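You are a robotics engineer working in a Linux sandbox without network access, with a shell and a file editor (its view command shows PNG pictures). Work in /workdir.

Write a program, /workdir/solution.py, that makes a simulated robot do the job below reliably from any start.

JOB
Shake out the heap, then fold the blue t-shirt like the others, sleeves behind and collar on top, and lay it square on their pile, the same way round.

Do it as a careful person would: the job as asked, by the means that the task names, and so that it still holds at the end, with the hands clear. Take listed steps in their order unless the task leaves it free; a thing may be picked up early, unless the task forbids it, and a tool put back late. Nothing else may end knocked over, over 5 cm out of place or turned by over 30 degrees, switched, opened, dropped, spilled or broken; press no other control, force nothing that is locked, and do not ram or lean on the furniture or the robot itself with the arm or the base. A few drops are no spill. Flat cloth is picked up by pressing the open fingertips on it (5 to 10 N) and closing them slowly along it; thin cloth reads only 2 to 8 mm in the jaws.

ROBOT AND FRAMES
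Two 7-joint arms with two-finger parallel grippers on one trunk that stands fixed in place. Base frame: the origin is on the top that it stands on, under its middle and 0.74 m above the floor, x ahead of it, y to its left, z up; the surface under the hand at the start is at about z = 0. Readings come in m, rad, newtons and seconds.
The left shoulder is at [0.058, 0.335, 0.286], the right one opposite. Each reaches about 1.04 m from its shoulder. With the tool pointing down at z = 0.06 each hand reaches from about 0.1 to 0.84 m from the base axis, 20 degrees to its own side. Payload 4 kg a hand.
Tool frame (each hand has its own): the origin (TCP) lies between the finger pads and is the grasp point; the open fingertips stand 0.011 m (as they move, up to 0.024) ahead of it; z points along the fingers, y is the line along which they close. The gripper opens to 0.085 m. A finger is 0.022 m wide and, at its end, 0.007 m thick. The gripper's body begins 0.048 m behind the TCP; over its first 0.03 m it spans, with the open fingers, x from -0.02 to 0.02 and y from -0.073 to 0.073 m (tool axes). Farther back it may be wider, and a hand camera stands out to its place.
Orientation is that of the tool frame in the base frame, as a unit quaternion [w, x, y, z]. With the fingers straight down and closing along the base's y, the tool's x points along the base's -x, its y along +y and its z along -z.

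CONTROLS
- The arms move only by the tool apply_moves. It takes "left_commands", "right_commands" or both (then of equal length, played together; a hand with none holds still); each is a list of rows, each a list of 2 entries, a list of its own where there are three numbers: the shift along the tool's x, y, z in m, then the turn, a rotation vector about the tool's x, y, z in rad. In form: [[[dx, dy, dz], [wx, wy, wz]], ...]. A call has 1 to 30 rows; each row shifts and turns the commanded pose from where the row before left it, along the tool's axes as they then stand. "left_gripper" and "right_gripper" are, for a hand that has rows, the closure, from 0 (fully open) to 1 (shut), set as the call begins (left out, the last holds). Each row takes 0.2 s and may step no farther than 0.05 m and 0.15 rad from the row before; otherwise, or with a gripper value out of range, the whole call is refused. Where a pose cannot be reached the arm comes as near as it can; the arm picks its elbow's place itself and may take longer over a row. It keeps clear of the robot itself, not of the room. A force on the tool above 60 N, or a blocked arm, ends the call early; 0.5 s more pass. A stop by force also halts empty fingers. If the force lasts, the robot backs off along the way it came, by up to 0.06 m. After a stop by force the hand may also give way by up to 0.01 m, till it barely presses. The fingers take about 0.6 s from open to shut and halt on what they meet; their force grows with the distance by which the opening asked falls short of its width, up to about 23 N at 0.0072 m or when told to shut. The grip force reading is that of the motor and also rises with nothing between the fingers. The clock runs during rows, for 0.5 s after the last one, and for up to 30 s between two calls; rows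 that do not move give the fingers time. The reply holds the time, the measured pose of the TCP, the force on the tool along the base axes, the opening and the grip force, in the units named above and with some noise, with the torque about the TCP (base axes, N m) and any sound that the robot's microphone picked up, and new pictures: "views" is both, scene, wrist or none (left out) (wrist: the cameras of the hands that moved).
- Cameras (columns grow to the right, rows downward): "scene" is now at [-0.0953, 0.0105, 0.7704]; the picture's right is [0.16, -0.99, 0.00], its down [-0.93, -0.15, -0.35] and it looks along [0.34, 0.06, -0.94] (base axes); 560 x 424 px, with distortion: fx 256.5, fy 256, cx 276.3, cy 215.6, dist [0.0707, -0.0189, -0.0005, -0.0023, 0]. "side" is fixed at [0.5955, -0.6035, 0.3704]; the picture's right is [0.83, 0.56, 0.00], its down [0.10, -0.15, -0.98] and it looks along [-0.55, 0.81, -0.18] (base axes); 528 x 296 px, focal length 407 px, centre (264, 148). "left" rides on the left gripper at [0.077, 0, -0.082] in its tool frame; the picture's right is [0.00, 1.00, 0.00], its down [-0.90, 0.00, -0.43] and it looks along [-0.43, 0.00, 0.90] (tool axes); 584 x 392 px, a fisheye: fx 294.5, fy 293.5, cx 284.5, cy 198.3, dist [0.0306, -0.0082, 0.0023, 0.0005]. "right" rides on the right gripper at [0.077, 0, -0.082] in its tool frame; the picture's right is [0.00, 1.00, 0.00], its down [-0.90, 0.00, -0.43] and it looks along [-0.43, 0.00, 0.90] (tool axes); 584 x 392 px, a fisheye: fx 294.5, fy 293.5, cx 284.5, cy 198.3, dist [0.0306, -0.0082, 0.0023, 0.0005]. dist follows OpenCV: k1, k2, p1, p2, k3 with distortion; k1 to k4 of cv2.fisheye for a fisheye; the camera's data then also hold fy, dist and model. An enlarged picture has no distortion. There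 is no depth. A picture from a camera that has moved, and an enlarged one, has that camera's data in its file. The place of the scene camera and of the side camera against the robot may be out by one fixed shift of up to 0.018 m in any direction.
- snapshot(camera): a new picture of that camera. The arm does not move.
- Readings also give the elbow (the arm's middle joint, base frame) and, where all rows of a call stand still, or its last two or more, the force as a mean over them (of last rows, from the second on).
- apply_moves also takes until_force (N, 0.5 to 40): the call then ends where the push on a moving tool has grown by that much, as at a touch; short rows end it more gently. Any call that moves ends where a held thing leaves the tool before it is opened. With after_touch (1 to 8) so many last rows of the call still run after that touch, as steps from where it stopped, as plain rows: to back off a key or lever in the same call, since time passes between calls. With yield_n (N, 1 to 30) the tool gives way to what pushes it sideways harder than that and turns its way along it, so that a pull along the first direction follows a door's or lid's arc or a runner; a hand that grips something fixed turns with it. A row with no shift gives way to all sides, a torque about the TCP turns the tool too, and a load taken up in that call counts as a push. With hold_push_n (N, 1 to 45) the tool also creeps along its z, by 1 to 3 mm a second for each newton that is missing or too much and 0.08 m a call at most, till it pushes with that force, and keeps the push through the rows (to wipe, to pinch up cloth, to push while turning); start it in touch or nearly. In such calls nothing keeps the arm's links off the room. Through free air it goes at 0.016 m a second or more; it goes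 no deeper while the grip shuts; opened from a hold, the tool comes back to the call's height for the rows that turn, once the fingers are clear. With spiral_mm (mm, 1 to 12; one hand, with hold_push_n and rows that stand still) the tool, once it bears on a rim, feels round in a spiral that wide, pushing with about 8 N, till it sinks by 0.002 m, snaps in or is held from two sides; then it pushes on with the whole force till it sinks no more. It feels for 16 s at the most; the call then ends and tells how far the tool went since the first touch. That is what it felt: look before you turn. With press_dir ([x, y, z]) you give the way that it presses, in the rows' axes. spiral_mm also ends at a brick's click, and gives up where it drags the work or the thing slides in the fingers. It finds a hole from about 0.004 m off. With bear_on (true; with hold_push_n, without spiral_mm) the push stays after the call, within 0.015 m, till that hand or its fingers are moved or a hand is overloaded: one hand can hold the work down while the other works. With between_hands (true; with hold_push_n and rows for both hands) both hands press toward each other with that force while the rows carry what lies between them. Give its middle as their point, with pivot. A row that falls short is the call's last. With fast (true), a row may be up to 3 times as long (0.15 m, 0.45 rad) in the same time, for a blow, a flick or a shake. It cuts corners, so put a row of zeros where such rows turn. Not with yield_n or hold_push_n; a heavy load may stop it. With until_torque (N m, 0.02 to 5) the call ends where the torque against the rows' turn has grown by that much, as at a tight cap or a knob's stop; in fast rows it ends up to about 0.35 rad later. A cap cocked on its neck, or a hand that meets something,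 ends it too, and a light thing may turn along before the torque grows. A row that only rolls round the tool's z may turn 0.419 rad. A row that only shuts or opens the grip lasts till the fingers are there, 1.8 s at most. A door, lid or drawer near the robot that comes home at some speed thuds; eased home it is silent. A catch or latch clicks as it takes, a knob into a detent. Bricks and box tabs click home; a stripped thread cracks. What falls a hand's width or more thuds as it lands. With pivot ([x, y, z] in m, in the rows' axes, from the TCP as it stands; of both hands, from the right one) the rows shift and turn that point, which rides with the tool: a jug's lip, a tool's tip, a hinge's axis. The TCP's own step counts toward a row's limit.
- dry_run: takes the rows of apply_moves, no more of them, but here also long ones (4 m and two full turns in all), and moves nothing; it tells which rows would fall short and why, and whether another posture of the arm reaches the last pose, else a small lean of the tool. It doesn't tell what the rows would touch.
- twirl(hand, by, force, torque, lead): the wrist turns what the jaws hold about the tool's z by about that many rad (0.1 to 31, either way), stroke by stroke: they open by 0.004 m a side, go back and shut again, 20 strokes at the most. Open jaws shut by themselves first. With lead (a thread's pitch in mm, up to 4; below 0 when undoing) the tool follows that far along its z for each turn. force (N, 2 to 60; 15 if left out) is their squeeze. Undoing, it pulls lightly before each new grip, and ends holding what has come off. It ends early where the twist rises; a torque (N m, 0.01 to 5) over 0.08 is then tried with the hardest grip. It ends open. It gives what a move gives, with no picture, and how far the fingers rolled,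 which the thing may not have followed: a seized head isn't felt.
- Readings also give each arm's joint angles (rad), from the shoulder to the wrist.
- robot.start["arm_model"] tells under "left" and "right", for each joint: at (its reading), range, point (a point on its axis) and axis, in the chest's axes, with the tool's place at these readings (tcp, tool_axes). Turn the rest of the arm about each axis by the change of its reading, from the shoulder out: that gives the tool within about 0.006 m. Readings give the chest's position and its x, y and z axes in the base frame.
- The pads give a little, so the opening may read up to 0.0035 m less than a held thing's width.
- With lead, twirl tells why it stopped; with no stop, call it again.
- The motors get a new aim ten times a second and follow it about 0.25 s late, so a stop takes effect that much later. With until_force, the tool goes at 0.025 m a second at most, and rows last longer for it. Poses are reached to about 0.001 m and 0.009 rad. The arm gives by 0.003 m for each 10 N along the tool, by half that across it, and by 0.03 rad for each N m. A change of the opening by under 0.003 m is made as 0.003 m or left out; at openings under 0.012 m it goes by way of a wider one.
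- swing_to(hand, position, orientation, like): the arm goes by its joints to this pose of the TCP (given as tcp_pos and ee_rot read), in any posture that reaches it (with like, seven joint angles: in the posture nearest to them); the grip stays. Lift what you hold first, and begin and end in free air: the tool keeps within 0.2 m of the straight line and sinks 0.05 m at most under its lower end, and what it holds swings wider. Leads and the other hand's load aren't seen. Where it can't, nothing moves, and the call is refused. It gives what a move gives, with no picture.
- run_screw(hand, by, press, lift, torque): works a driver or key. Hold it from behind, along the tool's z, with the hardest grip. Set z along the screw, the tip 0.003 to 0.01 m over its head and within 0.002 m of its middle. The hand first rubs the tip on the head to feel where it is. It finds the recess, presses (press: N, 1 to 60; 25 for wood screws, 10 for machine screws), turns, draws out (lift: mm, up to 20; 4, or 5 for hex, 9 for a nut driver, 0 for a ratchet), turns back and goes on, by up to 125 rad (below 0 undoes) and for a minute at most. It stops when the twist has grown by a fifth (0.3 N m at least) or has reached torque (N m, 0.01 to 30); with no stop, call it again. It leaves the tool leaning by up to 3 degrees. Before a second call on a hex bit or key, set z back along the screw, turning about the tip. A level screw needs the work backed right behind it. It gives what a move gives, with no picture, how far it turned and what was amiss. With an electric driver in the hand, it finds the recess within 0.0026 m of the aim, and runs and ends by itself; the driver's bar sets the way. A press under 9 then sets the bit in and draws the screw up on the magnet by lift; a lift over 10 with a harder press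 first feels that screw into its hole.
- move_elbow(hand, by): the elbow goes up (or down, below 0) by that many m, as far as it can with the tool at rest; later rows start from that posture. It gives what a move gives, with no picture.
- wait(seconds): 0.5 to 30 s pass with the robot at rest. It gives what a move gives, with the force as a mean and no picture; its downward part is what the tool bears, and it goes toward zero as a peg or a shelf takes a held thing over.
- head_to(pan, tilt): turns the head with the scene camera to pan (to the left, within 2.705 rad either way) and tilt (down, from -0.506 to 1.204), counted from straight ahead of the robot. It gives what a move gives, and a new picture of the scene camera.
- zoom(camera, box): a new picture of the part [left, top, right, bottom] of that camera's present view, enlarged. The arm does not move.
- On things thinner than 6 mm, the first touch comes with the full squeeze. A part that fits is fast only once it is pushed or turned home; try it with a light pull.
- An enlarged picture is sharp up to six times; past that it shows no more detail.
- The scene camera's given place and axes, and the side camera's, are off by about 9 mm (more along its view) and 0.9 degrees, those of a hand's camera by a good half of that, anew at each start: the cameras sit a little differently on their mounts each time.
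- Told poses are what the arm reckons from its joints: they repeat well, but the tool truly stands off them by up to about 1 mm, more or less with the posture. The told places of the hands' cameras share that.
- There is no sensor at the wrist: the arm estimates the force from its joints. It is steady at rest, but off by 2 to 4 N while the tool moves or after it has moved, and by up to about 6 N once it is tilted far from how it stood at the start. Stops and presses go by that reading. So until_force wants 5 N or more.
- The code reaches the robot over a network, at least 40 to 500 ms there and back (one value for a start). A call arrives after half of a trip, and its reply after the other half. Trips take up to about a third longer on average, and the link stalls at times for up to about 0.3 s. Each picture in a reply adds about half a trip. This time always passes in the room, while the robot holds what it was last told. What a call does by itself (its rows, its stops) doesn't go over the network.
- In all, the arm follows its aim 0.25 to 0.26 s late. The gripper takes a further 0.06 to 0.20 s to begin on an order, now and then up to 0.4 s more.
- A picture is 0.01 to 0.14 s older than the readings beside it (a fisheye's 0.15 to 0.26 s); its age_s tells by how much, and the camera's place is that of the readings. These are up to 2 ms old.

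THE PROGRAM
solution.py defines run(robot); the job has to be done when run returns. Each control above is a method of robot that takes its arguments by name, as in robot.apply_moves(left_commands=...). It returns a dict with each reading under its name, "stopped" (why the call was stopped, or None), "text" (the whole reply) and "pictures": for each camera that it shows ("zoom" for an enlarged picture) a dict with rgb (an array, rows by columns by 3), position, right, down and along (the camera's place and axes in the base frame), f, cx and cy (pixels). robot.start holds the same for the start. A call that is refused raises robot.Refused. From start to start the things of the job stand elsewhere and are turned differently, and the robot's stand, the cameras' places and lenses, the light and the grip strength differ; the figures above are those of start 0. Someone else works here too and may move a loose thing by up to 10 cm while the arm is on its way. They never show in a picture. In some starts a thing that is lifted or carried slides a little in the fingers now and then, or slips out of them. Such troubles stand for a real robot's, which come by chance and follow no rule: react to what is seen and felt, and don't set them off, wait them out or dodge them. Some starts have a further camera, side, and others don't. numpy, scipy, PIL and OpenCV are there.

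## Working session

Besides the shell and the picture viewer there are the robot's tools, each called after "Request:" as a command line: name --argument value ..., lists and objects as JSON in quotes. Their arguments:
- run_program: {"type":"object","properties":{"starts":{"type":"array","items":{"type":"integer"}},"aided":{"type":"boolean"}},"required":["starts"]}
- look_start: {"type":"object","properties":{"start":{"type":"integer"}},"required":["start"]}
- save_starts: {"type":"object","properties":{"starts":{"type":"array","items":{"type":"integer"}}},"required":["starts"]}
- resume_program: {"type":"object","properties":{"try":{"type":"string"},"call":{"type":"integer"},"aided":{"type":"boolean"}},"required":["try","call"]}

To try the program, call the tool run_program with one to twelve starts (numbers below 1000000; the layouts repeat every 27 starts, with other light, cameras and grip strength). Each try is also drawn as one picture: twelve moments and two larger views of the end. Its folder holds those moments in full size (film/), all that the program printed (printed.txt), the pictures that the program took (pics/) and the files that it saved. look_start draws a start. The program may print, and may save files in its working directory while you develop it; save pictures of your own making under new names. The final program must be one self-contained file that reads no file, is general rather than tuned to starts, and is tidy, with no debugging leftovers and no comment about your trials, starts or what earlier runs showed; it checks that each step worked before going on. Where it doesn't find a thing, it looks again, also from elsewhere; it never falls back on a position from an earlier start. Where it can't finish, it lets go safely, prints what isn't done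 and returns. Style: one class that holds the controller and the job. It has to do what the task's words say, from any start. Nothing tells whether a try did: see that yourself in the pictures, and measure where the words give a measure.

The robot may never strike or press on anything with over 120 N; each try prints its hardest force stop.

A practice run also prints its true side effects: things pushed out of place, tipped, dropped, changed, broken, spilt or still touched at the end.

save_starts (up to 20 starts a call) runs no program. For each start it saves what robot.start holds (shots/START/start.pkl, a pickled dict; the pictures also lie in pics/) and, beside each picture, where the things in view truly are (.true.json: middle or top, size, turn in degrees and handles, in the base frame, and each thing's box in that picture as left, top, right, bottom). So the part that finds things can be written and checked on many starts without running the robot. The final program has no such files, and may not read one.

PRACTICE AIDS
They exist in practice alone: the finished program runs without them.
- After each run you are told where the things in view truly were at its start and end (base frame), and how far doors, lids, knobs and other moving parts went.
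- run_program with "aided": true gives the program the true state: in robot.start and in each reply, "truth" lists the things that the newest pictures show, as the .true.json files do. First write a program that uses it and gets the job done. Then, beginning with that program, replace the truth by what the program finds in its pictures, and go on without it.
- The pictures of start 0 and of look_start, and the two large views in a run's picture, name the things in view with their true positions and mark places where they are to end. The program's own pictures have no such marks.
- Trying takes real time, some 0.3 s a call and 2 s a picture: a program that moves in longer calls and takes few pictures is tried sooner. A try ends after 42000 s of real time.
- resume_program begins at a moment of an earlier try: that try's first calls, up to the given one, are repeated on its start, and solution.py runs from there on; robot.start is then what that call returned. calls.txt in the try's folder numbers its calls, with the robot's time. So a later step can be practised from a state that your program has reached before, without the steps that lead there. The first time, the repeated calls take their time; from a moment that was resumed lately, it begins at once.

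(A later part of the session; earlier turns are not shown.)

Request:
run_program --starts '[8,10,11,12,14,15,17,18,20,21,22,4]' --aided true

```text
start 8: the program ran to its end; ended at 60 s after 39 calls; force stops 0; side effects: none; picture: runs/009_start8/film.png
truly, at the start (base frame, m): blue t-shirt middle [0.224, 0.033, 0.033], its own corners (two of the hem, then the upper outer ends) [[0.275, -0.02, 0.002], [0.226, 0.021, 0.002], [0.263, 0.131, 0.001], [0.209, -0.063, 0.001]], the middle of its top edge [0.173, 0.109, 0.002], 20% lying open; washing basin middle [0.572, -0.043, 0.043], turned -55.0 degrees
truly, at the end (base frame, m): blue t-shirt middle [0.224, 0.033, 0.033], its own corners (two of the hem, then the upper outer ends) [[0.275, -0.02, 0.002], [0.226, 0.021, 0.002], [0.263, 0.131, 0.001], [0.209, -0.063, 0.001]], the middle of its top edge [0.173, 0.109, 0.002], 20% lying open
PILE 8 [-0.116  0.479] 56 None
through 60
real 214 clock 59.9

start 10: the program ran to its end; ended at 52 s after 28 calls; force stops 0; side effects: none; picture: runs/009_start10/film.png
truly, at the start (base frame, m): blue t-shirt middle [0.224, 0.033, 0.033], its own corners (two of the hem, then the upper outer ends) [[0.275, -0.02, 0.002], [0.226, 0.021, 0.002], [0.263, 0.131, 0.001], [0.209, -0.063, 0.001]], the middle of its top edge [0.173, 0.109, 0.002], 20% lying open; washing basin middle [0.571, -0.05, 0.043], turned -32.0 degrees
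truly, at the end (base frame, m): blue t-shirt middle [0.224, 0.033, 0.033], its own corners (two of the hem, then the upper outer ends) [[0.275, -0.02, 0.002], [0.226, 0.021, 0.002], [0.263, 0.131, 0.001], [0.209, -0.063, 0.001]], the middle of its top edge [0.173, 0.109, 0.002], 20% lying open; folded yellow t-shirt middle [-0.129, 0.444, 0.031], turned -46.0 degrees; folded white t-shirt middle [-0.128, 0.445, 0.01], turned -47.0 degrees
PILE 10 [-0.13   0.447] 45 None
ERR Setback('an arm fell short') 347
real 196 clock 51.8

start 11: the program ran to its end; ended at 60 s after 43 calls; force stops 0; side effects: none; picture: runs/009_start11/film.png
truly, at the start (base frame, m): blue t-shirt middle [0.154, 0.033, 0.033], its own corners (two of the hem, then the upper outer ends) [[0.204, -0.02, 0.002], [0.155, 0.021, 0.002], [0.193, 0.131, 0.001], [0.138, -0.063, 0.001]], the middle of its top edge [0.102, 0.109, 0.002], 20% lying open; washing basin middle [0.507, -0.021, 0.043], turned -44.0 degrees
truly, at the end (base frame, m): blue t-shirt middle [0.154, 0.033, 0.033], its own corners (two of the hem, then the upper outer ends) [[0.204, -0.02, 0.002], [0.155, 0.021, 0.002], [0.193, 0.131, 0.001], [0.138, -0.063, 0.001]], the middle of its top edge [0.102, 0.109, 0.002], 20% lying open
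PILE 11 [-0.231  0.361] 11 None
through 74
real 216 clock 60.3

start 12: the program ran to its end; ended at 57 s after 25 calls; force stops 0; side effects: none; picture: runs/009_start12/film.png
truly, at the start (base frame, m): blue t-shirt middle [0.242, 0.037, 0.033], its own corners (two of the hem, then the upper outer ends) [[0.192, 0.091, 0.002], [0.241, 0.049, 0.002], [0.203, -0.06, 0.001], [0.258, 0.133, 0.001]], the middle of its top edge [0.294, -0.038, 0.002], 20% lying open; washing basin middle [0.57, -0.011, 0.043], turned -52.0 degrees
truly, at the end (base frame, m): blue t-shirt middle [0.242, 0.037, 0.033], its own corners (two of the hem, then the upper outer ends) [[0.192, 0.091, 0.002], [0.241, 0.049, 0.002], [0.203, -0.06, 0.001], [0.258, 0.133, 0.001]], the middle of its top edge [0.294, -0.038, 0.002], 20% lying open; folded yellow t-shirt middle [-0.093, 0.446, 0.031], turned -46.0 degrees; folded white t-shirt middle [-0.092, 0.446, 0.01], turned -47.0 degrees
PILE 12 [-0.09   0.429] 45 None
ERR Setback('an arm fell short') 347
real 218 clock 57.2

start 14: the program ran to its end; ended at 72 s after 39 calls; force stops 0; side effects: none; picture: runs/009_start14/film.png
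truly, at the start (base frame, m): blue t-shirt middle [0.224, 0.033, 0.033], its own corners (two of the hem, then the upper outer ends) [[0.275, -0.02, 0.002], [0.226, 0.021, 0.002], [0.263, 0.131, 0.001], [0.209, -0.063, 0.001]], the middle of its top edge [0.173, 0.109, 0.002], 20% lying open; washing basin middle [0.588, -0.06, 0.043], turned -47.0 degrees
truly, at the end (base frame, m): blue t-shirt middle [0.224, 0.033, 0.033], its own corners (two of the hem, then the upper outer ends) [[0.275, -0.02, 0.002], [0.226, 0.021, 0.002], [0.263, 0.131, 0.001], [0.209, -0.063, 0.001]], the middle of its top edge [0.173, 0.109, 0.002], 20% lying open
PILE 14 [-0.148  0.414] 78 None
through 59
real 252 clock 71.5

start 15: the program ran to its end; ended at 50 s after 26 calls; force stops 0; side effects: none; picture: runs/009_start15/film.png
truly, at the start (base frame, m): blue t-shirt middle [0.172, 0.037, 0.033], its own corners (two of the hem, then the upper outer ends) [[0.121, 0.091, 0.002], [0.17, 0.049, 0.002], [0.133, -0.06, 0.001], [0.187, 0.133, 0.001]], the middle of its top edge [0.223, -0.038, 0.002], 20% lying open; washing basin middle [0.503, -0.011, 0.043], turned -38.0 degrees
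truly, at the end (base frame, m): blue t-shirt middle [0.172, 0.037, 0.033], its own corners (two of the hem, then the upper outer ends) [[0.121, 0.091, 0.002], [0.17, 0.049, 0.002], [0.133, -0.06, 0.001], [0.187, 0.133, 0.001]], the middle of its top edge [0.223, -0.038, 0.002], 20% lying open; folded yellow t-shirt middle [-0.124, 0.427, 0.031], turned -45.0 degrees; folded white t-shirt middle [-0.123, 0.429, 0.01], turned -46.0 degrees
PILE 15 [-0.124  0.433] 46 None
ERR Setback('an arm fell short') 347
real 189 clock 49.4

start 17: the program ran to its end; ended at 75 s after 41 calls; force stops 0; side effects: none; picture: runs/009_start17/film.png
truly, at the start (base frame, m): blue t-shirt middle [0.242, -0.104, 0.033], its own corners (two of the hem, then the upper outer ends) [[0.192, -0.051, 0.002], [0.241, -0.092, 0.002], [0.203, -0.202, 0.001], [0.258, -0.008, 0.001]], the middle of its top edge [0.294, -0.179, 0.002], 20% lying open; washing basin middle [0.573, -0.176, 0.043], turned -34.0 degrees
truly, at the end (base frame, m): blue t-shirt middle [0.242, -0.104, 0.033], its own corners (two of the hem, then the upper outer ends) [[0.192, -0.051, 0.002], [0.241, -0.092, 0.002], [0.203, -0.202, 0.001], [0.258, -0.008, 0.001]], the middle of its top edge [0.294, -0.179, 0.002], 20% lying open
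PILE 17 [-0.093  0.193] 39 None
through 63
real 275 clock 74.9

start 18: the program ran to its end; ended at 67 s after 39 calls; force stops 0; side effects: none; picture: runs/009_start18/film.png
truly, at the start (base frame, m): blue t-shirt middle [0.224, -0.108, 0.033], its own corners (two of the hem, then the upper outer ends) [[0.275, -0.161, 0.002], [0.226, -0.12, 0.002], [0.263, -0.01, 0.001], [0.209, -0.204, 0.001]], the middle of its top edge [0.173, -0.033, 0.002], 20% lying open; washing basin middle [0.572, -0.17, 0.043], turned -40.0 degrees
truly, at the end (base frame, m): blue t-shirt middle [0.224, -0.108, 0.033], its own corners (two of the hem, then the upper outer ends) [[0.275, -0.161, 0.002], [0.226, -0.12, 0.002], [0.263, -0.01, 0.001], [0.209, -0.204, 0.001]], the middle of its top edge [0.173, -0.033, 0.002], 20% lying open
PILE 18 [-0.155  0.251] 52 None
through 77
real 253 clock 66.6

start 20: the program ran to its end; ended at 81 s after 39 calls; force stops 0; side effects: none; picture: runs/009_start20/film.png
truly, at the start (base frame, m): blue t-shirt middle [0.154, 0.104, 0.033], its own corners (two of the hem, then the upper outer ends) [[0.204, 0.051, 0.002], [0.155, 0.092, 0.002], [0.193, 0.202, 0.001], [0.138, 0.008, 0.001]], the middle of its top edge [0.102, 0.179, 0.002], 20% lying open; washing basin middle [0.51, 0.021, 0.043], turned -39.0 degrees
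truly, at the end (base frame, m): blue t-shirt middle [0.154, 0.104, 0.033], its own corners (two of the hem, then the upper outer ends) [[0.204, 0.051, 0.002], [0.155, 0.092, 0.002], [0.193, 0.202, 0.001], [0.138, 0.008, 0.001]], the middle of its top edge [0.102, 0.179, 0.002], 20% lying open
PILE 20 [-0.166  0.408] 56 None
through 61
real 277 clock 80.8

start 21: the program ran to its end; ended at 59 s after 41 calls; force stops 0; side effects: none; picture: runs/009_start21/film.png
truly, at the start (base frame, m): blue t-shirt middle [0.242, 0.037, 0.033], its own corners (two of the hem, then the upper outer ends) [[0.192, 0.091, 0.002], [0.241, 0.049, 0.002], [0.203, -0.06, 0.001], [0.258, 0.133, 0.001]], the middle of its top edge [0.294, -0.038, 0.002], 20% lying open; washing basin middle [0.57, -0.024, 0.043], turned -48.0 degrees
truly, at the end (base frame, m): blue t-shirt middle [0.242, 0.037, 0.033], its own corners (two of the hem, then the upper outer ends) [[0.192, 0.091, 0.002], [0.241, 0.049, 0.002], [0.203, -0.06, 0.001], [0.258, 0.133, 0.001]], the middle of its top edge [0.294, -0.038, 0.002], 20% lying open
PILE 21 [-0.091  0.483] 66 None
through 47
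real 221 clock 58.9

start 22: the program ran to its end; ended at 71 s after 39 calls; force stops 0; side effects: none; picture: runs/009_start22/film.png
truly, at the start (base frame, m): blue t-shirt middle [0.172, 0.037, 0.033], its own corners (two of the hem, then the upper outer ends) [[0.121, 0.091, 0.002], [0.17, 0.049, 0.002], [0.133, -0.06, 0.001], [0.187, 0.133, 0.001]], the middle of its top edge [0.223, -0.038, 0.002], 20% lying open; washing basin middle [0.507, -0.006, 0.043], turned -41.0 degrees
truly, at the end (base frame, m): blue t-shirt middle [0.172, 0.037, 0.033], its own corners (two of the hem, then the upper outer ends) [[0.121, 0.091, 0.002], [0.17, 0.049, 0.002], [0.133, -0.06, 0.001], [0.187, 0.133, 0.001]], the middle of its top edge [0.223, -0.038, 0.002], 20% lying open
PILE 22 [-0.202  0.333] 36 None
through 75
real 247 clock 70.8

start 4: the program ran to its end; ended at 47 s after 23 calls; force stops 0; side effects: none; picture: runs/009_start4/film.png
truly, at the start (base frame, m): blue t-shirt middle [0.242, 0.037, 0.033], its own corners (two of the hem, then the upper outer ends) [[0.192, 0.091, 0.002], [0.241, 0.049, 0.002], [0.203, -0.06, 0.001], [0.258, 0.133, 0.001]], the middle of its top edge [0.294, -0.038, 0.002], 20% lying open; washing basin middle [0.563, -0.027, 0.043], turned -42.0 degrees
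truly, at the end (base frame, m): blue t-shirt middle [0.242, 0.037, 0.033], its own corners (two of the hem, then the upper outer ends) [[0.192, 0.091, 0.002], [0.241, 0.049, 0.002], [0.203, -0.06, 0.001], [0.258, 0.133, 0.001]], the middle of its top edge [0.294, -0.038, 0.002], 20% lying open; folded yellow t-shirt middle [-0.102, 0.449, 0.031], turned -74.0 degrees; folded white t-shirt middle [-0.105, 0.452, 0.01], turned -75.0 degrees
PILE 4 [-0.091  0.46 ] 16 None
ERR Setback('stopped in row 1 (left hand): the arm was blocked (arm near the other arm); the commanded pose is now the measured one') 347
real 164 clock 46.8
```

```bash
cd /workdir/runs; for s in 10 12 15 4; do echo == $s; grep -v "^     T" 009_start$s/log.txt | sed -n '/PLAN/,$p' | grep -vE "^  File|^    [a-z]|^Trace|\^\^" | cut -c1-420 | tail -42; done
```

```text
== 10
13 apply_moves[9] follow<follow<trial clock 35.9 real 11/131 
     l tip [0.1061, 0.1769, 0.2896] yaw/lean [-0.48, -0.12, -0.12] F [-0.4, 0.1, 0.5] gap 0.0071 0.1 [1.1, -0.3, -0.3, 2.1, 0.1, 1.4, 2.2]
     r tip [0.2345, 0.1029, 0.2905] yaw/lean [5.68, -0.01, 0.11] F [0.6, 0.7, -0.6] gap 0.0076 0.0 [0.9, 0.5, -0.5, 1.2, 0.3, 1.6, 1.1]
  MISS 0.001 drift 0.75 {'left': [1.9, -0.3, 0.2, 2.1, 0.2, 1.5, 2.0], 'right': [0.9, 0.5, -0.5, 1.2, 0.3, 1.6, 1.1]}
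PROBE hands left left hand would fall short: row 14, 15, 16, 17, 18, 19, 20, 21, 22, 23, 24, 25, 26, 27, 28, 29, 30 (row 14: the arm would meet the other arm; short by 0.004 m and 0.0 rad; no clear posture reaches the last pose from here; it does with the tool turned by [0.087, -0.244, -0.017] rad about the base axes)
PROBE own left left hand would fall short: row 20, 21, 22, 23, 24, 25, 26, 27, 28, 29, 30 (row 20: the arm would meet the robot's body; short by 0.005 m and 0.0 rad; no clear posture reaches the last pose from here)
14 apply_moves[4] follow<follow<trial clock 38.3 real 5/140 
     l tip [-0.0692, 0.192, 0.2908] yaw/lean [-0.45, -0.07, -0.1] F [-0.7, 0.4, 1.0] gap 0.0071 0.1 [1.2, -0.3, -0.8, 2.0, -0.2, 1.5, 1.6]
     r tip [0.0691, 0.1378, 0.2892] yaw/lean [5.8, -0.0, 0.11] F [0.5, 1.5, -0.2] gap 0.0076 0.1 [1.2, 0.5, -0.6, 1.2, 0.3, 1.6, 0.9]
  MISS 0.001 drift 0.84 {'left': [2.0, -0.2, -0.2, 2.0, -0.0, 1.4, 1.4], 'right': [1.2, 0.5, -0.6, 1.2, 0.3, 1.6, 0.9]}
15 apply_moves[6] follow<follow<trial clock 40.5 real 8/149 
     l tip [-0.2254, 0.3383, 0.2904] yaw/lean [5.6, 0.0, 0.03] F [-0.9, 1.1, -0.1] gap 0.0071 0.1 [1.3, -0.5, -1.2, 1.9, -0.5, 1.5, 1.4]
     r tip [-0.1148, 0.2406, 0.2898] yaw/lean [5.67, 0.06, -0.08] F [0.1, 0.5, -1.0] gap 0.0076 0.1 [1.6, 0.7, -0.5, 0.9, 0.3, 1.5, 0.5]
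  MISS 0.001 drift 1.06 {'left': [2.4, -0.0, -0.8, 1.9, 0.0, 1.3, 0.7], 'right': [1.6, 0.7, -0.5, 0.9, 0.3, 1.5, 0.5]}
PROBE col-1 right right hand would fall short: row 23, 24, 25, 26, 27, 28, 29, 30 (row 23: the arm would meet the other arm; short by 0.005 m and 0.0 rad; no clear posture reaches the last pose from here)
PROBE mast-1 right every row is in reach
16 apply_moves[7] follow<follow<trial clock 44.3 real 12/164 
     l tip [-0.0884, 0.5954, 0.2886] yaw/lean [5.41, 0.01, -0.16] F [-1.1, 1.5, -1.0] gap 0.0071 0.0 [2.1, -0.8, -0.9, 1.9, -0.8, 1.7, 1.0]
     r tip [0.0182, 0.4912, 0.2907] yaw/lean [5.43, -0.1, -0.59] F [-1.1, 1.1, -2.3] gap 0.0076 0.0 [1.6, 0.9, -0.4, 0.6, 0.5, 1.1, 0.5]
  MISS 0.002 drift 0.74 {'left': [2.8, -0.2, -1.0, 1.9, -0.3, 1.2, 0.3], 'right': [1.6, 0.9, -0.4, 0.6, 0.6, 1.1, 0.5]}
PROBE col0 right right hand would fall short: row 13, 14, 15, 16, 17, 18, 19, 20, 21, 22, 23, 24, 25, 26, 27, 28, 29, 30 (row 13: the arm would meet the other arm; short by 0.005 m and 0.0 rad; no clear posture reaches the last pose from here)
PROBE mast0 right right hand would fall short: row 16, 17, 18, 19, 20, 21, 22, 23, 24, 25, 26, 27, 28, 29, 30 (row 16: the arm would meet the other arm; short by 0.004 m and 0.0 rad; no clear posture reaches the last pose from here)
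17 apply_moves[2] follow<follow<trial clock 47.6 real 9/177 
     l tip [-0.0866, 0.596, 0.2322] yaw/lean [5.41, -0.04, -0.3] F [-2.0, 0.9, 0.8] gap 0.0071 0.0 [2.0, -0.9, -1.0, 2.2, -0.9, 1.7, 1.3]
     r tip [0.0192, 0.4928, 0.2311] yaw/lean [5.46, -0.14, -0.56] F [-2.7, 1.2, -1.3] gap 0.0076 0.0 [1.6, 1.0, -0.3, 0.7, 0.6, 1.0, 0.5]
  MISS 0.001 drift 0.87 {'left': [2.8, -0.2, -1.0, 2.2, -0.5, 1.0, 0.5], 'right': [1.6, 1.0, -0.3, 0.7, 0.6, 1.0, 0.5]}
PROBE col1 right right hand would fall short: row 1, 2, 3, 4, 5, 6, 7, 8, 9, 10, 11, 12, 13, 14, 15, 16, 17, 18, 19, 20, 21, 22, 23, 24, 25, 26, 27, 28, 29, 30 (row 1: the arm would meet the other arm; short by 0.004 m and 0.0 rad; no clear posture reaches the last pose from here)
PROBE mast1 right right hand would fall short: row 1, 2, 3, 4, 5, 6, 7, 8, 9, 10, 11, 12, 13, 14, 15, 16, 17, 18, 19, 20, 21, 22, 23, 24, 25, 26, 27, 28, 29, 30 (row 1: the arm would meet the other arm; short by 0.004 m and 0.0 rad; no clear posture reaches the last pose from here)
18 apply_moves[6] follow<follow<trial clock 49.7 real 5/187 
     l tip [-0.1096, 0.5722, 0.2067] yaw/lean [5.42, -0.07, -0.3] F [-0.3, 0.6, 1.2] gap 0.0071 0.1 [1.8, -0.8, -1.1, 2.2, -0.9, 1.6, 1.4]
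     r tip [0.0188, 0.4913, 0.2315] yaw/lean [5.46, -0.14, -0.56] F [-1.9, 1.3, -2.4] gap 0.0076 0.0 [1.6, 0.9, -0.3, 0.7, 0.6, 1.0, 0.5]
     | right hand out of reach, approached as far as the arm can: row 1 (row 1: the arm would meet the other arm; short by 0.04 m and 0.052 rad)
19 apply_moves[6] follow<follow<trial clock 50.8 real 4/192 
     l tip [-0.1273, 0.5548, 0.1881] yaw/lean [5.44, -0.08, -0.3] F [0.5, 1.0, -0.9] gap 0.0071 0.0 [1.7, -0.8, -1.2, 2.2, -0.9, 1.6, 1.4]
     r tip [0.0171, 0.4904, 0.2294] yaw/lean [5.46, -0.14, -0.56] F [-1.5, 1.8, -2.1] gap 0.0076 0.1 [1.6, 0.9, -0.3, 0.7, 0.6, 1.0, 0.5]
     | right hand out of reach, approached as far as the arm can: row 1 (row 1: the arm would meet the other arm; short by 0.038 m and 0.052 rad)
20 apply_moves[5] follow<follow<trial clock 51.8 real 4/196 
     l tip [-0.1474, 0.5342, 0.1662] yaw/lean [5.46, -0.1, -0.28] F [-0.9, 1.1, 2.5] gap 0.0071 0.1 [1.5, -0.8, -1.3, 2.2, -0.9, 1.5, 1.5]
     r tip [0.0146, 0.4872, 0.2267] yaw/lean [5.46, -0.14, -0.56] F [-1.7, 0.9, -2.3] gap 0.0076 0.1 [1.6, 0.9, -0.3, 0.8, 0.6, 1.0, 0.5]
     | right hand out of reach, approached as far as the arm can: row 1 (row 1: the arm would meet the other arm; short by 0.043 m and 0.052 rad)
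<run_path>.Setback: an arm fell short

== 12
[0, 5, 6, 7, 10, 11, 14, 16, 19, 22, 23, 26, 27, 28, 29, 31, 34, 36, 43] 9
10 swing_to[] swing<trial<run clock 37.6 real 70/139 
     l tip [0.4336, 0.1782, 0.2905] yaw/lean [-0.59, -0.52, -0.25] F [-0.2, -0.1, 1.3] gap 0.0852 0.1 [1.2, 0.1, 0.4, 2.0, 0.6, 1.0, 2.7]
11 swing_to[] swing<trial<run clock 42.0 real 15/154 
     r tip [0.5382, 0.0736, 0.2892] yaw/lean [5.44, -0.24, -0.08] F [-0.3, 0.5, -3.1] gap 0.0852 0.0 [0.6, 0.6, -0.4, 1.0, 0.3, 1.3, 1.4]
12 apply_moves[1] trial<run<<module> clock 43.4 real 4/159 
     l tip [0.4337, 0.1786, 0.2898] yaw/lean [-0.6, -0.52, -0.26] F [-0.2, 0.1, 1.3] gap 0.0077 0.0 [1.2, 0.1, 0.4, 2.0, 0.6, 1.0, 2.7]
     r tip [0.5381, 0.0733, 0.2899] yaw/lean [5.44, -0.24, -0.08] F [0.1, -0.5, -1.5] gap 0.0079 0.1 [0.6, 0.6, -0.4, 1.0, 0.3, 1.3, 1.4]
13 apply_moves[9] follow<follow<trial clock 46.5 real 12/170 
     l tip [0.1059, 0.1777, 0.2919] yaw/lean [-0.54, 0.05, -0.31] F [-0.5, 0.3, -0.1] gap 0.0077 0.1 [1.5, -0.1, 0.2, 2.0, 0.0, 1.6, 2.3]
     r tip [0.2348, 0.104, 0.29] yaw/lean [5.55, 0.14, 0.01] F [1.3, -0.4, 1.1] gap 0.0077 0.0 [0.8, 0.5, -0.5, 1.3, 0.1, 1.5, 1.1]
PROBE hands left left hand would fall short: row 12, 13, 14, 15, 16, 17, 18, 19, 20, 21, 22, 23, 24, 25, 26, 27, 28, 29, 30 (row 12: the arm would meet the other arm; short by 0.004 m and 0.0 rad; no clear posture reaches the last pose from here; it does with the tool turned by [-0.14, 0.471, 0.157] rad about the base axes)
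PROBE own left left hand would fall short: row 21, 22, 23, 24, 25, 26, 27, 28, 29, 30 (row 21: the arm would meet the robot's body; short by 0.005 m and 0.0 rad; no clear posture reaches the last pose from here)
14 apply_moves[4] follow<follow<trial clock 49.0 real 8/180 
     l tip [-0.0691, 0.1907, 0.2902] yaw/lean [-0.41, -0.08, -0.18] F [-0.8, -0.6, 0.0] gap 0.0077 0.1 [1.6, -0.1, -0.6, 2.0, -0.1, 1.5, 1.4]
     r tip [0.0694, 0.137, 0.2894] yaw/lean [5.81, 0.02, 0.06] F [0.7, -0.2, -1.1] gap 0.0077 0.0 [1.2, 0.5, -0.6, 1.3, 0.2, 1.5, 0.9]
  MISS 0.001 drift 0.39 {'left': [2.0, -0.1, -0.2, 2.0, -0.1, 1.5, 1.4], 'right': [1.2, 0.5, -0.5, 1.3, 0.2, 1.5, 0.9]}
15 apply_moves[6] follow<follow<trial clock 51.1 real 8/189 
     l tip [-0.2251, 0.3398, 0.2894] yaw/lean [5.6, -0.02, 0.06] F [-2.5, -1.5, 0.5] gap 0.0077 0.0 [1.9, 0.0, -1.4, 1.8, 0.1, 1.3, 0.6]
     r tip [-0.1163, 0.2406, 0.2901] yaw/lean [5.58, 0.09, -0.09] F [1.8, -0.8, -0.6] gap 0.0077 0.0 [1.6, 0.7, -0.5, 1.0, 0.3, 1.5, 0.4]
  MISS 0.001 drift 0.55 {'left': [2.4, -0.0, -0.8, 1.8, 0.1, 1.3, 0.6], 'right': [1.6, 0.7, -0.4, 1.0, 0.2, 1.4, 0.4]}
PROBE col-1 right right hand would fall short: row 16, 17, 18, 19, 20, 21, 22, 23, 24, 25, 26, 27, 28, 29, 30 (row 16: the arm would meet the other arm; short by 0.005 m and 0.0 rad; no clear posture reaches the last pose from here)
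PROBE mast-1 right every row is in reach
16 apply_moves[9] follow<follow<trial clock 54.4 real 12/202 
     l tip [-0.0469, 0.5771, 0.2892] yaw/lean [5.42, -0.03, -0.09] F [-1.3, -2.6, 1.0] gap 0.0077 0.0 [2.6, -0.5, -1.0, 1.9, -0.5, 1.5, 0.5]
     r tip [0.0579, 0.471, 0.292] yaw/lean [5.05, -0.34, -0.59] F [0.8, 0.6, -3.9] gap 0.0077 0.0 [1.7, 0.8, -0.2, 0.8, 0.7, 1.0, 0.1]
PROBE col0 right right hand would fall short: row 2, 3, 4, 5, 6, 7, 8, 9, 10, 11, 12, 13, 14, 15, 16, 17, 18, 19, 20, 21, 22, 23, 24, 25, 26, 27, 28, 29, 30 (row 2: the arm would meet the other arm; short by 0.003 m and 0.0 rad; no clear posture reaches the last pose from here)
PROBE mast0 right right hand would fall short: row 3, 4, 5, 6, 7, 8, 9, 10, 11, 12, 13, 14, 15, 16, 17, 18, 19, 20, 21, 22, 23, 24, 25, 26, 27, 28, 29, 30 (row 3: the arm would meet the other arm; short by 0.005 m and 0.0 rad; no clear posture reaches the last pose from here)
17 apply_moves[5] follow<follow<trial clock 55.5 real 4/209 
     l tip [-0.0463, 0.5767, 0.2785] yaw/lean [5.42, -0.05, -0.12] F [-1.3, -0.6, 1.9] gap 0.0077 0.0 [2.6, -0.5, -1.0, 2.0, -0.5, 1.4, 0.5]
     r tip [0.0589, 0.4714, 0.29] yaw/lean [5.04, -0.35, -0.6] F [0.7, -0.2, -3.0] gap 0.0077 0.1 [1.7, 0.8, -0.2, 0.8, 0.7, 1.0, 0.0]
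     | right hand out of reach, approached as far as the arm can: row 1 (row 1: the arm would meet the other arm; short by 0.012 m and 0.105 rad)
18 apply_moves[5] follow<follow<trial clock 56.3 real 4/214 
     l tip [-0.0464, 0.5769, 0.2686] yaw/lean [5.42, -0.06, -0.13] F [-1.1, 0.5, 1.4] gap 0.0077 0.0 [2.6, -0.4, -1.0, 2.0, -0.5, 1.4, 0.6]
     r tip [0.0589, 0.4713, 0.2899] yaw/lean [5.04, -0.35, -0.6] F [1.3, -0.6, -3.6] gap 0.0077 0.1 [1.7, 0.8, -0.2, 0.8, 0.7, 1.0, 0.0]
     | right hand out of reach, approached as far as the arm can: row 1 (row 1: the arm would meet the other arm; short by 0.014 m and 0.122 rad)
19 apply_moves[5] follow<follow<trial clock 57.2 real 4/218 
     l tip [-0.0461, 0.5775, 0.2612] yaw/lean [5.43, -0.07, -0.16] F [0.8, -1.0, 1.3] gap 0.0077 0.0 [2.6, -0.4, -1.0, 2.1, -0.6, 1.4, 0.6]
     r tip [0.0589, 0.4713, 0.2899] yaw/lean [5.04, -0.35, -0.6] F [1.3, -0.5, -3.6] gap 0.0077 0.0 [1.7, 0.8, -0.2, 0.8, 0.7, 1.0, 0.0]
     | right hand out of reach, approached as far as the arm can: row 1 (row 1: the arm would meet the other arm; short by 0.014 m and 0.122 rad)
<run_path>.Setback: an arm fell short

== 15
10 swing_to[] swing<trial<run clock 27.2 real 39/104 
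     l tip [0.2623, 0.1654, 0.2903] yaw/lean [0.15, -0.25, -0.02] F [0.7, 0.4, 0.3] gap 0.0851 0.1 [1.8, -0.3, 0.6, 2.1, 0.4, 1.3, 1.6]
11 swing_to[] swing<trial<run clock 32.0 real 16/119 
     r tip [0.4085, 0.1864, 0.2899] yaw/lean [6.26, -0.21, -0.14] F [0.3, -0.5, 0.2] gap 0.0851 0.1 [0.9, 0.6, -0.2, 1.0, 0.3, 1.3, 2.0]
12 apply_moves[1] trial<run<<module> clock 33.5 real 4/123 
     l tip [0.2623, 0.1654, 0.2901] yaw/lean [0.15, -0.25, -0.02] F [0.7, 0.5, 0.4] gap 0.008 0.1 [1.8, -0.3, 0.6, 2.1, 0.4, 1.3, 1.6]
     r tip [0.4087, 0.1861, 0.2898] yaw/lean [6.26, -0.21, -0.14] F [0.1, -0.4, 0.0] gap 0.007 0.0 [0.9, 0.6, -0.2, 1.0, 0.3, 1.3, 2.0]
13 apply_moves[3] follow<follow<trial clock 34.7 real 5/128 
     l tip [0.1793, 0.1723, 0.2895] yaw/lean [-0.12, -0.17, -0.04] F [-0.7, -0.2, 1.5] gap 0.008 0.0 [1.9, -0.4, 0.5, 2.1, 0.3, 1.4, 1.7]
     r tip [0.3261, 0.1431, 0.2899] yaw/lean [6.01, -0.16, 0.01] F [2.7, -1.1, 0.2] gap 0.007 0.1 [1.1, 0.5, -0.2, 1.2, 0.2, 1.4, 1.6]
PROBE hands left left hand would fall short: row 11, 12, 13, 14, 15, 16, 17, 18, 19, 20, 21, 22, 23, 24, 25, 26, 27, 28, 29, 30 (row 11: the arm would meet the other arm; short by 0.005 m and 0.0 rad; no clear posture reaches the last pose from here; it does with the tool turned by [-0.506, 0.07, -0.087] rad about the base axes)
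PROBE own left left hand would fall short: row 27, 28, 29, 30 (row 27: the arm would meet the robot's body; short by 0.004 m and 0.0 rad; no clear posture reaches the last pose from here)
14 apply_moves[2] follow<follow<trial clock 36.0 real 4/135 
     l tip [0.1061, 0.1767, 0.2928] yaw/lean [-0.4, -0.18, -0.05] F [-1.4, 2.9, 6.1] gap 0.008 0.0 [2.0, -0.4, 0.2, 2.1, 0.2, 1.5, 1.7]
     r tip [0.2344, 0.1026, 0.2887] yaw/lean [5.77, -0.08, 0.12] F [2.1, -2.5, -5.5] gap 0.007 0.0 [1.2, 0.5, -0.2, 1.3, 0.2, 1.5, 1.3]
15 apply_moves[4] follow<follow<trial clock 38.2 real 8/143 
     l tip [-0.0686, 0.192, 0.2893] yaw/lean [-0.45, -0.06, -0.06] F [0.7, 1.1, 0.7] gap 0.008 0.1 [2.2, -0.2, -0.1, 2.0, -0.0, 1.4, 1.3]
     r tip [0.0693, 0.1401, 0.294] yaw/lean [5.81, 0.02, 0.07] F [-0.7, -0.8, 0.8] gap 0.007 0.1 [1.4, 0.5, -0.3, 1.2, 0.1, 1.5, 1.0]
16 apply_moves[6] follow<follow<trial clock 40.8 real 9/151 
     l tip [-0.2253, 0.3376, 0.2898] yaw/lean [5.59, 0.05, -0.01] F [-1.0, 0.7, 0.6] gap 0.008 0.1 [2.5, -0.1, -0.6, 1.9, -0.1, 1.3, 0.8]
     r tip [-0.1151, 0.2398, 0.2897] yaw/lean [5.64, 0.15, -0.1] F [-0.1, -1.6, 0.3] gap 0.007 0.1 [1.7, 0.6, -0.3, 1.0, 0.0, 1.4, 0.6]
PROBE col-1 right right hand would fall short: row 19, 20, 21, 22, 23, 24, 25, 26, 27, 28, 29, 30 (row 19: the arm would meet the other arm; short by 0.004 m and 0.0 rad; no clear posture reaches the last pose from here)
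PROBE mast-1 right every row is in reach
17 apply_moves[6] follow<follow<trial clock 43.7 real 10/164 
     l tip [-0.0854, 0.5811, 0.2888] yaw/lean [5.42, 0.01, -0.22] F [-0.4, 3.4, 0.9] gap 0.008 0.1 [2.7, -0.4, -0.9, 2.0, -0.5, 1.3, 0.5]
     r tip [0.0225, 0.4775, 0.2911] yaw/lean [5.23, -0.17, -0.65] F [0.7, -2.3, 1.2] gap 0.007 0.1 [1.7, 0.8, 0.0, 0.9, 0.3, 0.9, 0.4]
PROBE col0 right right hand would fall short: row 10, 11, 12, 13, 14, 15, 16, 17, 18, 19, 20, 21, 22, 23, 24, 25, 26, 27, 28, 29, 30 (row 10: the arm would meet the other arm; short by 0.005 m and 0.0 rad; no clear posture reaches the last pose from here)
PROBE mast0 right right hand would fall short: row 14, 15, 16, 17, 18, 19, 20, 21, 22, 23, 24, 25, 26, 27, 28, 29, 30 (row 14: the arm would meet the other arm; short by 0.005 m and 0.0 rad; no clear posture reaches the last pose from here)
18 apply_moves[4] follow<follow<trial clock 47.4 real 13/180 
     l tip [-0.0848, 0.5803, 0.2606] yaw/lean [5.43, -0.0, -0.26] F [1.0, 1.8, 0.1] gap 0.008 0.1 [3.0, -0.2, -0.8, 2.1, -0.4, 1.1, 0.4]
     r tip [0.0218, 0.4776, 0.2675] yaw/lean [5.21, -0.33, -0.7] F [1.2, -1.6, 1.1] gap 0.007 0.0 [1.8, 0.8, -0.0, 1.0, 0.8, 0.8, 0.0]
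     | right hand out of reach, approached as far as the arm can: row 2 (row 2: the arm would meet the other arm; short by 0.008 m and 0.07 rad)
19 apply_moves[3] follow<follow<trial clock 48.5 real 5/185 
     l tip [-0.0845, 0.5809, 0.2511] yaw/lean [5.43, -0.01, -0.27] F [0.4, 2.7, -1.7] gap 0.008 0.0 [3.0, -0.2, -0.8, 2.1, -0.4, 1.1, 0.4]
     r tip [0.0221, 0.4776, 0.2674] yaw/lean [5.21, -0.35, -0.7] F [0.9, -0.9, 0.0] gap 0.007 0.0 [1.8, 0.8, -0.0, 1.0, 0.8, 0.8, 0.0]
     | right hand out of reach, approached as far as the arm can: row 1 (row 1: the arm would meet the robot's body; short by 0.013 m and 0.105 rad)
20 apply_moves[3] follow<follow<trial clock 49.4 real 4/189 
     l tip [-0.0845, 0.5808, 0.2442] yaw/lean [5.44, -0.02, -0.27] F [-1.3, 0.3, 2.9] gap 0.008 0.0 [3.0, -0.2, -0.8, 2.2, -0.4, 1.0, 0.4]
     r tip [0.0222, 0.4776, 0.2674] yaw/lean [5.21, -0.35, -0.7] F [1.1, -0.8, -0.1] gap 0.007 0.0 [1.8, 0.8, -0.0, 1.0, 0.8, 0.8, 0.0]
     | right hand out of reach, approached as far as the arm can: row 1 (row 1: the arm would meet the robot's body; short by 0.014 m and 0.105 rad)
<run_path>.Setback: an arm fell short

== 4
[0, 5, 6, 7, 10, 11, 14, 16, 18, 20, 23, 24, 27, 28, 29, 30, 32, 34, 36, 38, 45] 10
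10 swing_to[] swing<trial<run clock 25.7 real 29/88 
     l tip [0.4332, 0.1775, 0.29] yaw/lean [-0.63, -0.48, -0.22] F [2.0, 1.5, 0.2] gap 0.0852 0.0 [1.0, 0.1, 0.2, 1.9, 0.6, 1.0, 2.8]
11 swing_to[] swing<trial<run clock 30.0 real 14/102 
     r tip [0.5378, 0.0736, 0.2898] yaw/lean [5.46, -0.17, -0.16] F [-1.1, -0.8, -0.6] gap 0.0852 0.0 [0.4, 0.7, -0.8, 1.0, 0.5, 1.3, 1.3]
12 apply_moves[1] trial<run<<module> clock 31.5 real 4/106 
     l tip [0.4333, 0.1778, 0.2899] yaw/lean [-0.62, -0.48, -0.22] F [1.9, 1.5, 0.1] gap 0.0079 0.0 [1.0, 0.1, 0.2, 1.9, 0.6, 1.0, 2.8]
     r tip [0.538, 0.0731, 0.2898] yaw/lean [5.46, -0.17, -0.16] F [-0.9, -0.4, -0.3] gap 0.0084 0.1 [0.4, 0.7, -0.8, 1.0, 0.5, 1.3, 1.3]
13 apply_moves[9] follow<follow<trial clock 33.9 real 9/115 
     l tip [0.106, 0.1789, 0.2909] yaw/lean [-0.48, -0.16, -0.14] F [3.0, 0.9, 0.5] gap 0.0079 0.0 [1.3, -0.3, -0.2, 2.1, 0.1, 1.5, 2.1]
     r tip [0.2344, 0.1043, 0.2905] yaw/lean [5.74, 0.02, 0.11] F [0.3, 0.1, -0.8] gap 0.0084 0.1 [0.8, 0.6, -0.8, 1.2, 0.4, 1.6, 1.1]
PROBE hands left left hand would fall short: row 22, 23, 24, 25, 26, 27, 28, 29, 30 (row 22: the arm would meet the other arm; short by 0.003 m and 0.0 rad; no clear posture reaches the last pose from here; it does with the tool turned by [0.07, -0.244, -0.017] rad about the base axes)
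PROBE own left left hand would fall short: row 20, 21, 22, 23, 24, 25, 26, 27, 28, 29, 30 (row 20: the arm would meet the robot's body; short by 0.005 m and 0.0 rad; no clear posture reaches the last pose from here)
14 apply_moves[4] follow<follow<trial clock 36.5 real 7/124 
     l tip [-0.0694, 0.1907, 0.2919] yaw/lean [-0.44, -0.08, -0.08] F [2.0, -0.8, -0.2] gap 0.0079 0.1 [1.4, -0.2, -0.7, 2.0, -0.1, 1.5, 1.5]
     r tip [0.07, 0.1376, 0.2904] yaw/lean [5.86, -0.02, 0.13] F [-0.5, 0.0, -0.1] gap 0.0084 0.1 [1.1, 0.6, -0.8, 1.2, 0.4, 1.7, 0.8]
15 apply_moves[4] follow<follow<trial clock 38.1 real 6/131 
     l tip [-0.1422, 0.2735, 0.2898] yaw/lean [-0.68, -0.23, 0.01] F [1.6, -0.2, 0.9] gap 0.0079 0.0 [1.5, -0.1, -1.3, 1.9, -0.0, 1.5, 1.0]
     r tip [-0.0282, 0.1815, 0.29] yaw/lean [5.64, -0.07, 0.04] F [0.6, -0.9, -0.4] gap 0.0084 0.1 [1.4, 0.7, -0.8, 1.1, 0.5, 1.6, 0.4]
16 apply_moves[4] follow<follow<trial clock 39.6 real 4/135 
     l tip [-0.2122, 0.3516, 0.2895] yaw/lean [5.36, -0.09, 0.12] F [1.2, -0.5, 0.4] gap 0.0079 0.0 [1.4, -0.2, -1.6, 1.8, -0.1, 1.4, 1.0]
     r tip [-0.1284, 0.2279, 0.2908] yaw/lean [5.47, -0.01, -0.03] F [-1.1, -0.1, -1.2] gap 0.0084 0.1 [1.7, 0.8, -0.7, 0.8, 0.5, 1.6, 0.2]
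  MISS 0.001 drift 0.67 {'left': [2.1, 0.2, -1.4, 1.8, 0.3, 1.4, 0.5], 'right': [1.6, 0.8, -0.8, 0.8, 0.5, 1.7, 0.2]}
PROBE col-1 right right hand would fall short: row 26, 27, 28, 29, 30 (row 26: the arm would meet the other arm; short by 0.004 m and 0.0 rad; no clear posture reaches the last pose from here)
PROBE mast-1 right every row is in reach
17 apply_moves[13] follow<follow<trial clock 45.0 real 18/155 
     l tip [-0.023, 0.5263, 0.2911] yaw/lean [5.04, -0.45, -0.03] F [-1.2, -0.1, 0.2] gap 0.0079 0.0 [1.1, -0.0, -2.6, 1.9, -0.3, 1.6, 0.7]
     r tip [0.0165, 0.3811, 0.2888] yaw/lean [5.31, -0.21, -0.25] F [-1.2, -0.1, 0.2] gap 0.0084 0.1 [1.6, 0.9, -0.5, 0.5, 0.7, 1.6, 0.4]
     | right hand out of reach, approached as far as the arm can: row 9 (row 9: the arm would meet the other arm; short by 0.008 m and 0.087 rad)
18 apply_moves[4] follow<follow<trial clock 46.0 real 5/160 
     l tip [-0.0159, 0.5322, 0.2908] yaw/lean [5.02, -0.48, -0.06] F [-0.3, -1.0, 0.8] gap 0.0079 0.0 [1.1, -0.0, -2.6, 1.9, -0.3, 1.6, 0.8]
     r tip [0.0167, 0.3827, 0.289] yaw/lean [5.31, -0.2, -0.25] F [-1.6, -0.6, -0.4] gap 0.0084 0.1 [1.6, 0.9, -0.5, 0.5, 0.7, 1.6, 0.4]
     | left hand out of reach, approached as far as the arm can: row 1 (row 1: the arm would meet the other arm; short by 0.005 m and 0.035 rad)
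     | right hand out of reach, approached as far as the arm can: row 1 (row 1: the arm would meet the other arm; short by 0.015 m and 0.14 rad)
19 apply_moves[4] follow<follow<trial clock 46.8 real 4/164 STOP stopped in row 1 (left hand): the arm was blocked (arm near the other arm); the commanded pose is now the measured one
     l tip [-0.016, 0.5322, 0.2909] yaw/lean [5.02, -0.48, -0.06] F [-0.3, -1.1, 0.8] gap 0.0079 0.1 [1.1, -0.0, -2.6, 1.9, -0.3, 1.6, 0.8]
     r tip [0.0168, 0.3825, 0.289] yaw/lean [5.31, -0.2, -0.25] F [-1.6, -0.7, -0.4] gap 0.0084 0.1 [1.6, 0.9, -0.5, 0.5, 0.7, 1.6, 0.4]
     | left hand out of reach, approached as far as the arm can: row 1 (row 1: the arm would meet the other arm; short by 0.006 m and 0.035 rad)
     | right hand out of reach, approached as far as the arm can: row 1 (row 1: the arm would meet the other arm; short by 0.011 m and 0.105 rad)
     | stops so far: 1
<run_path>.Setback: stopped in row 1 (left hand): the arm was blocked (arm near the other arm); the commanded pose is now the measured one
```

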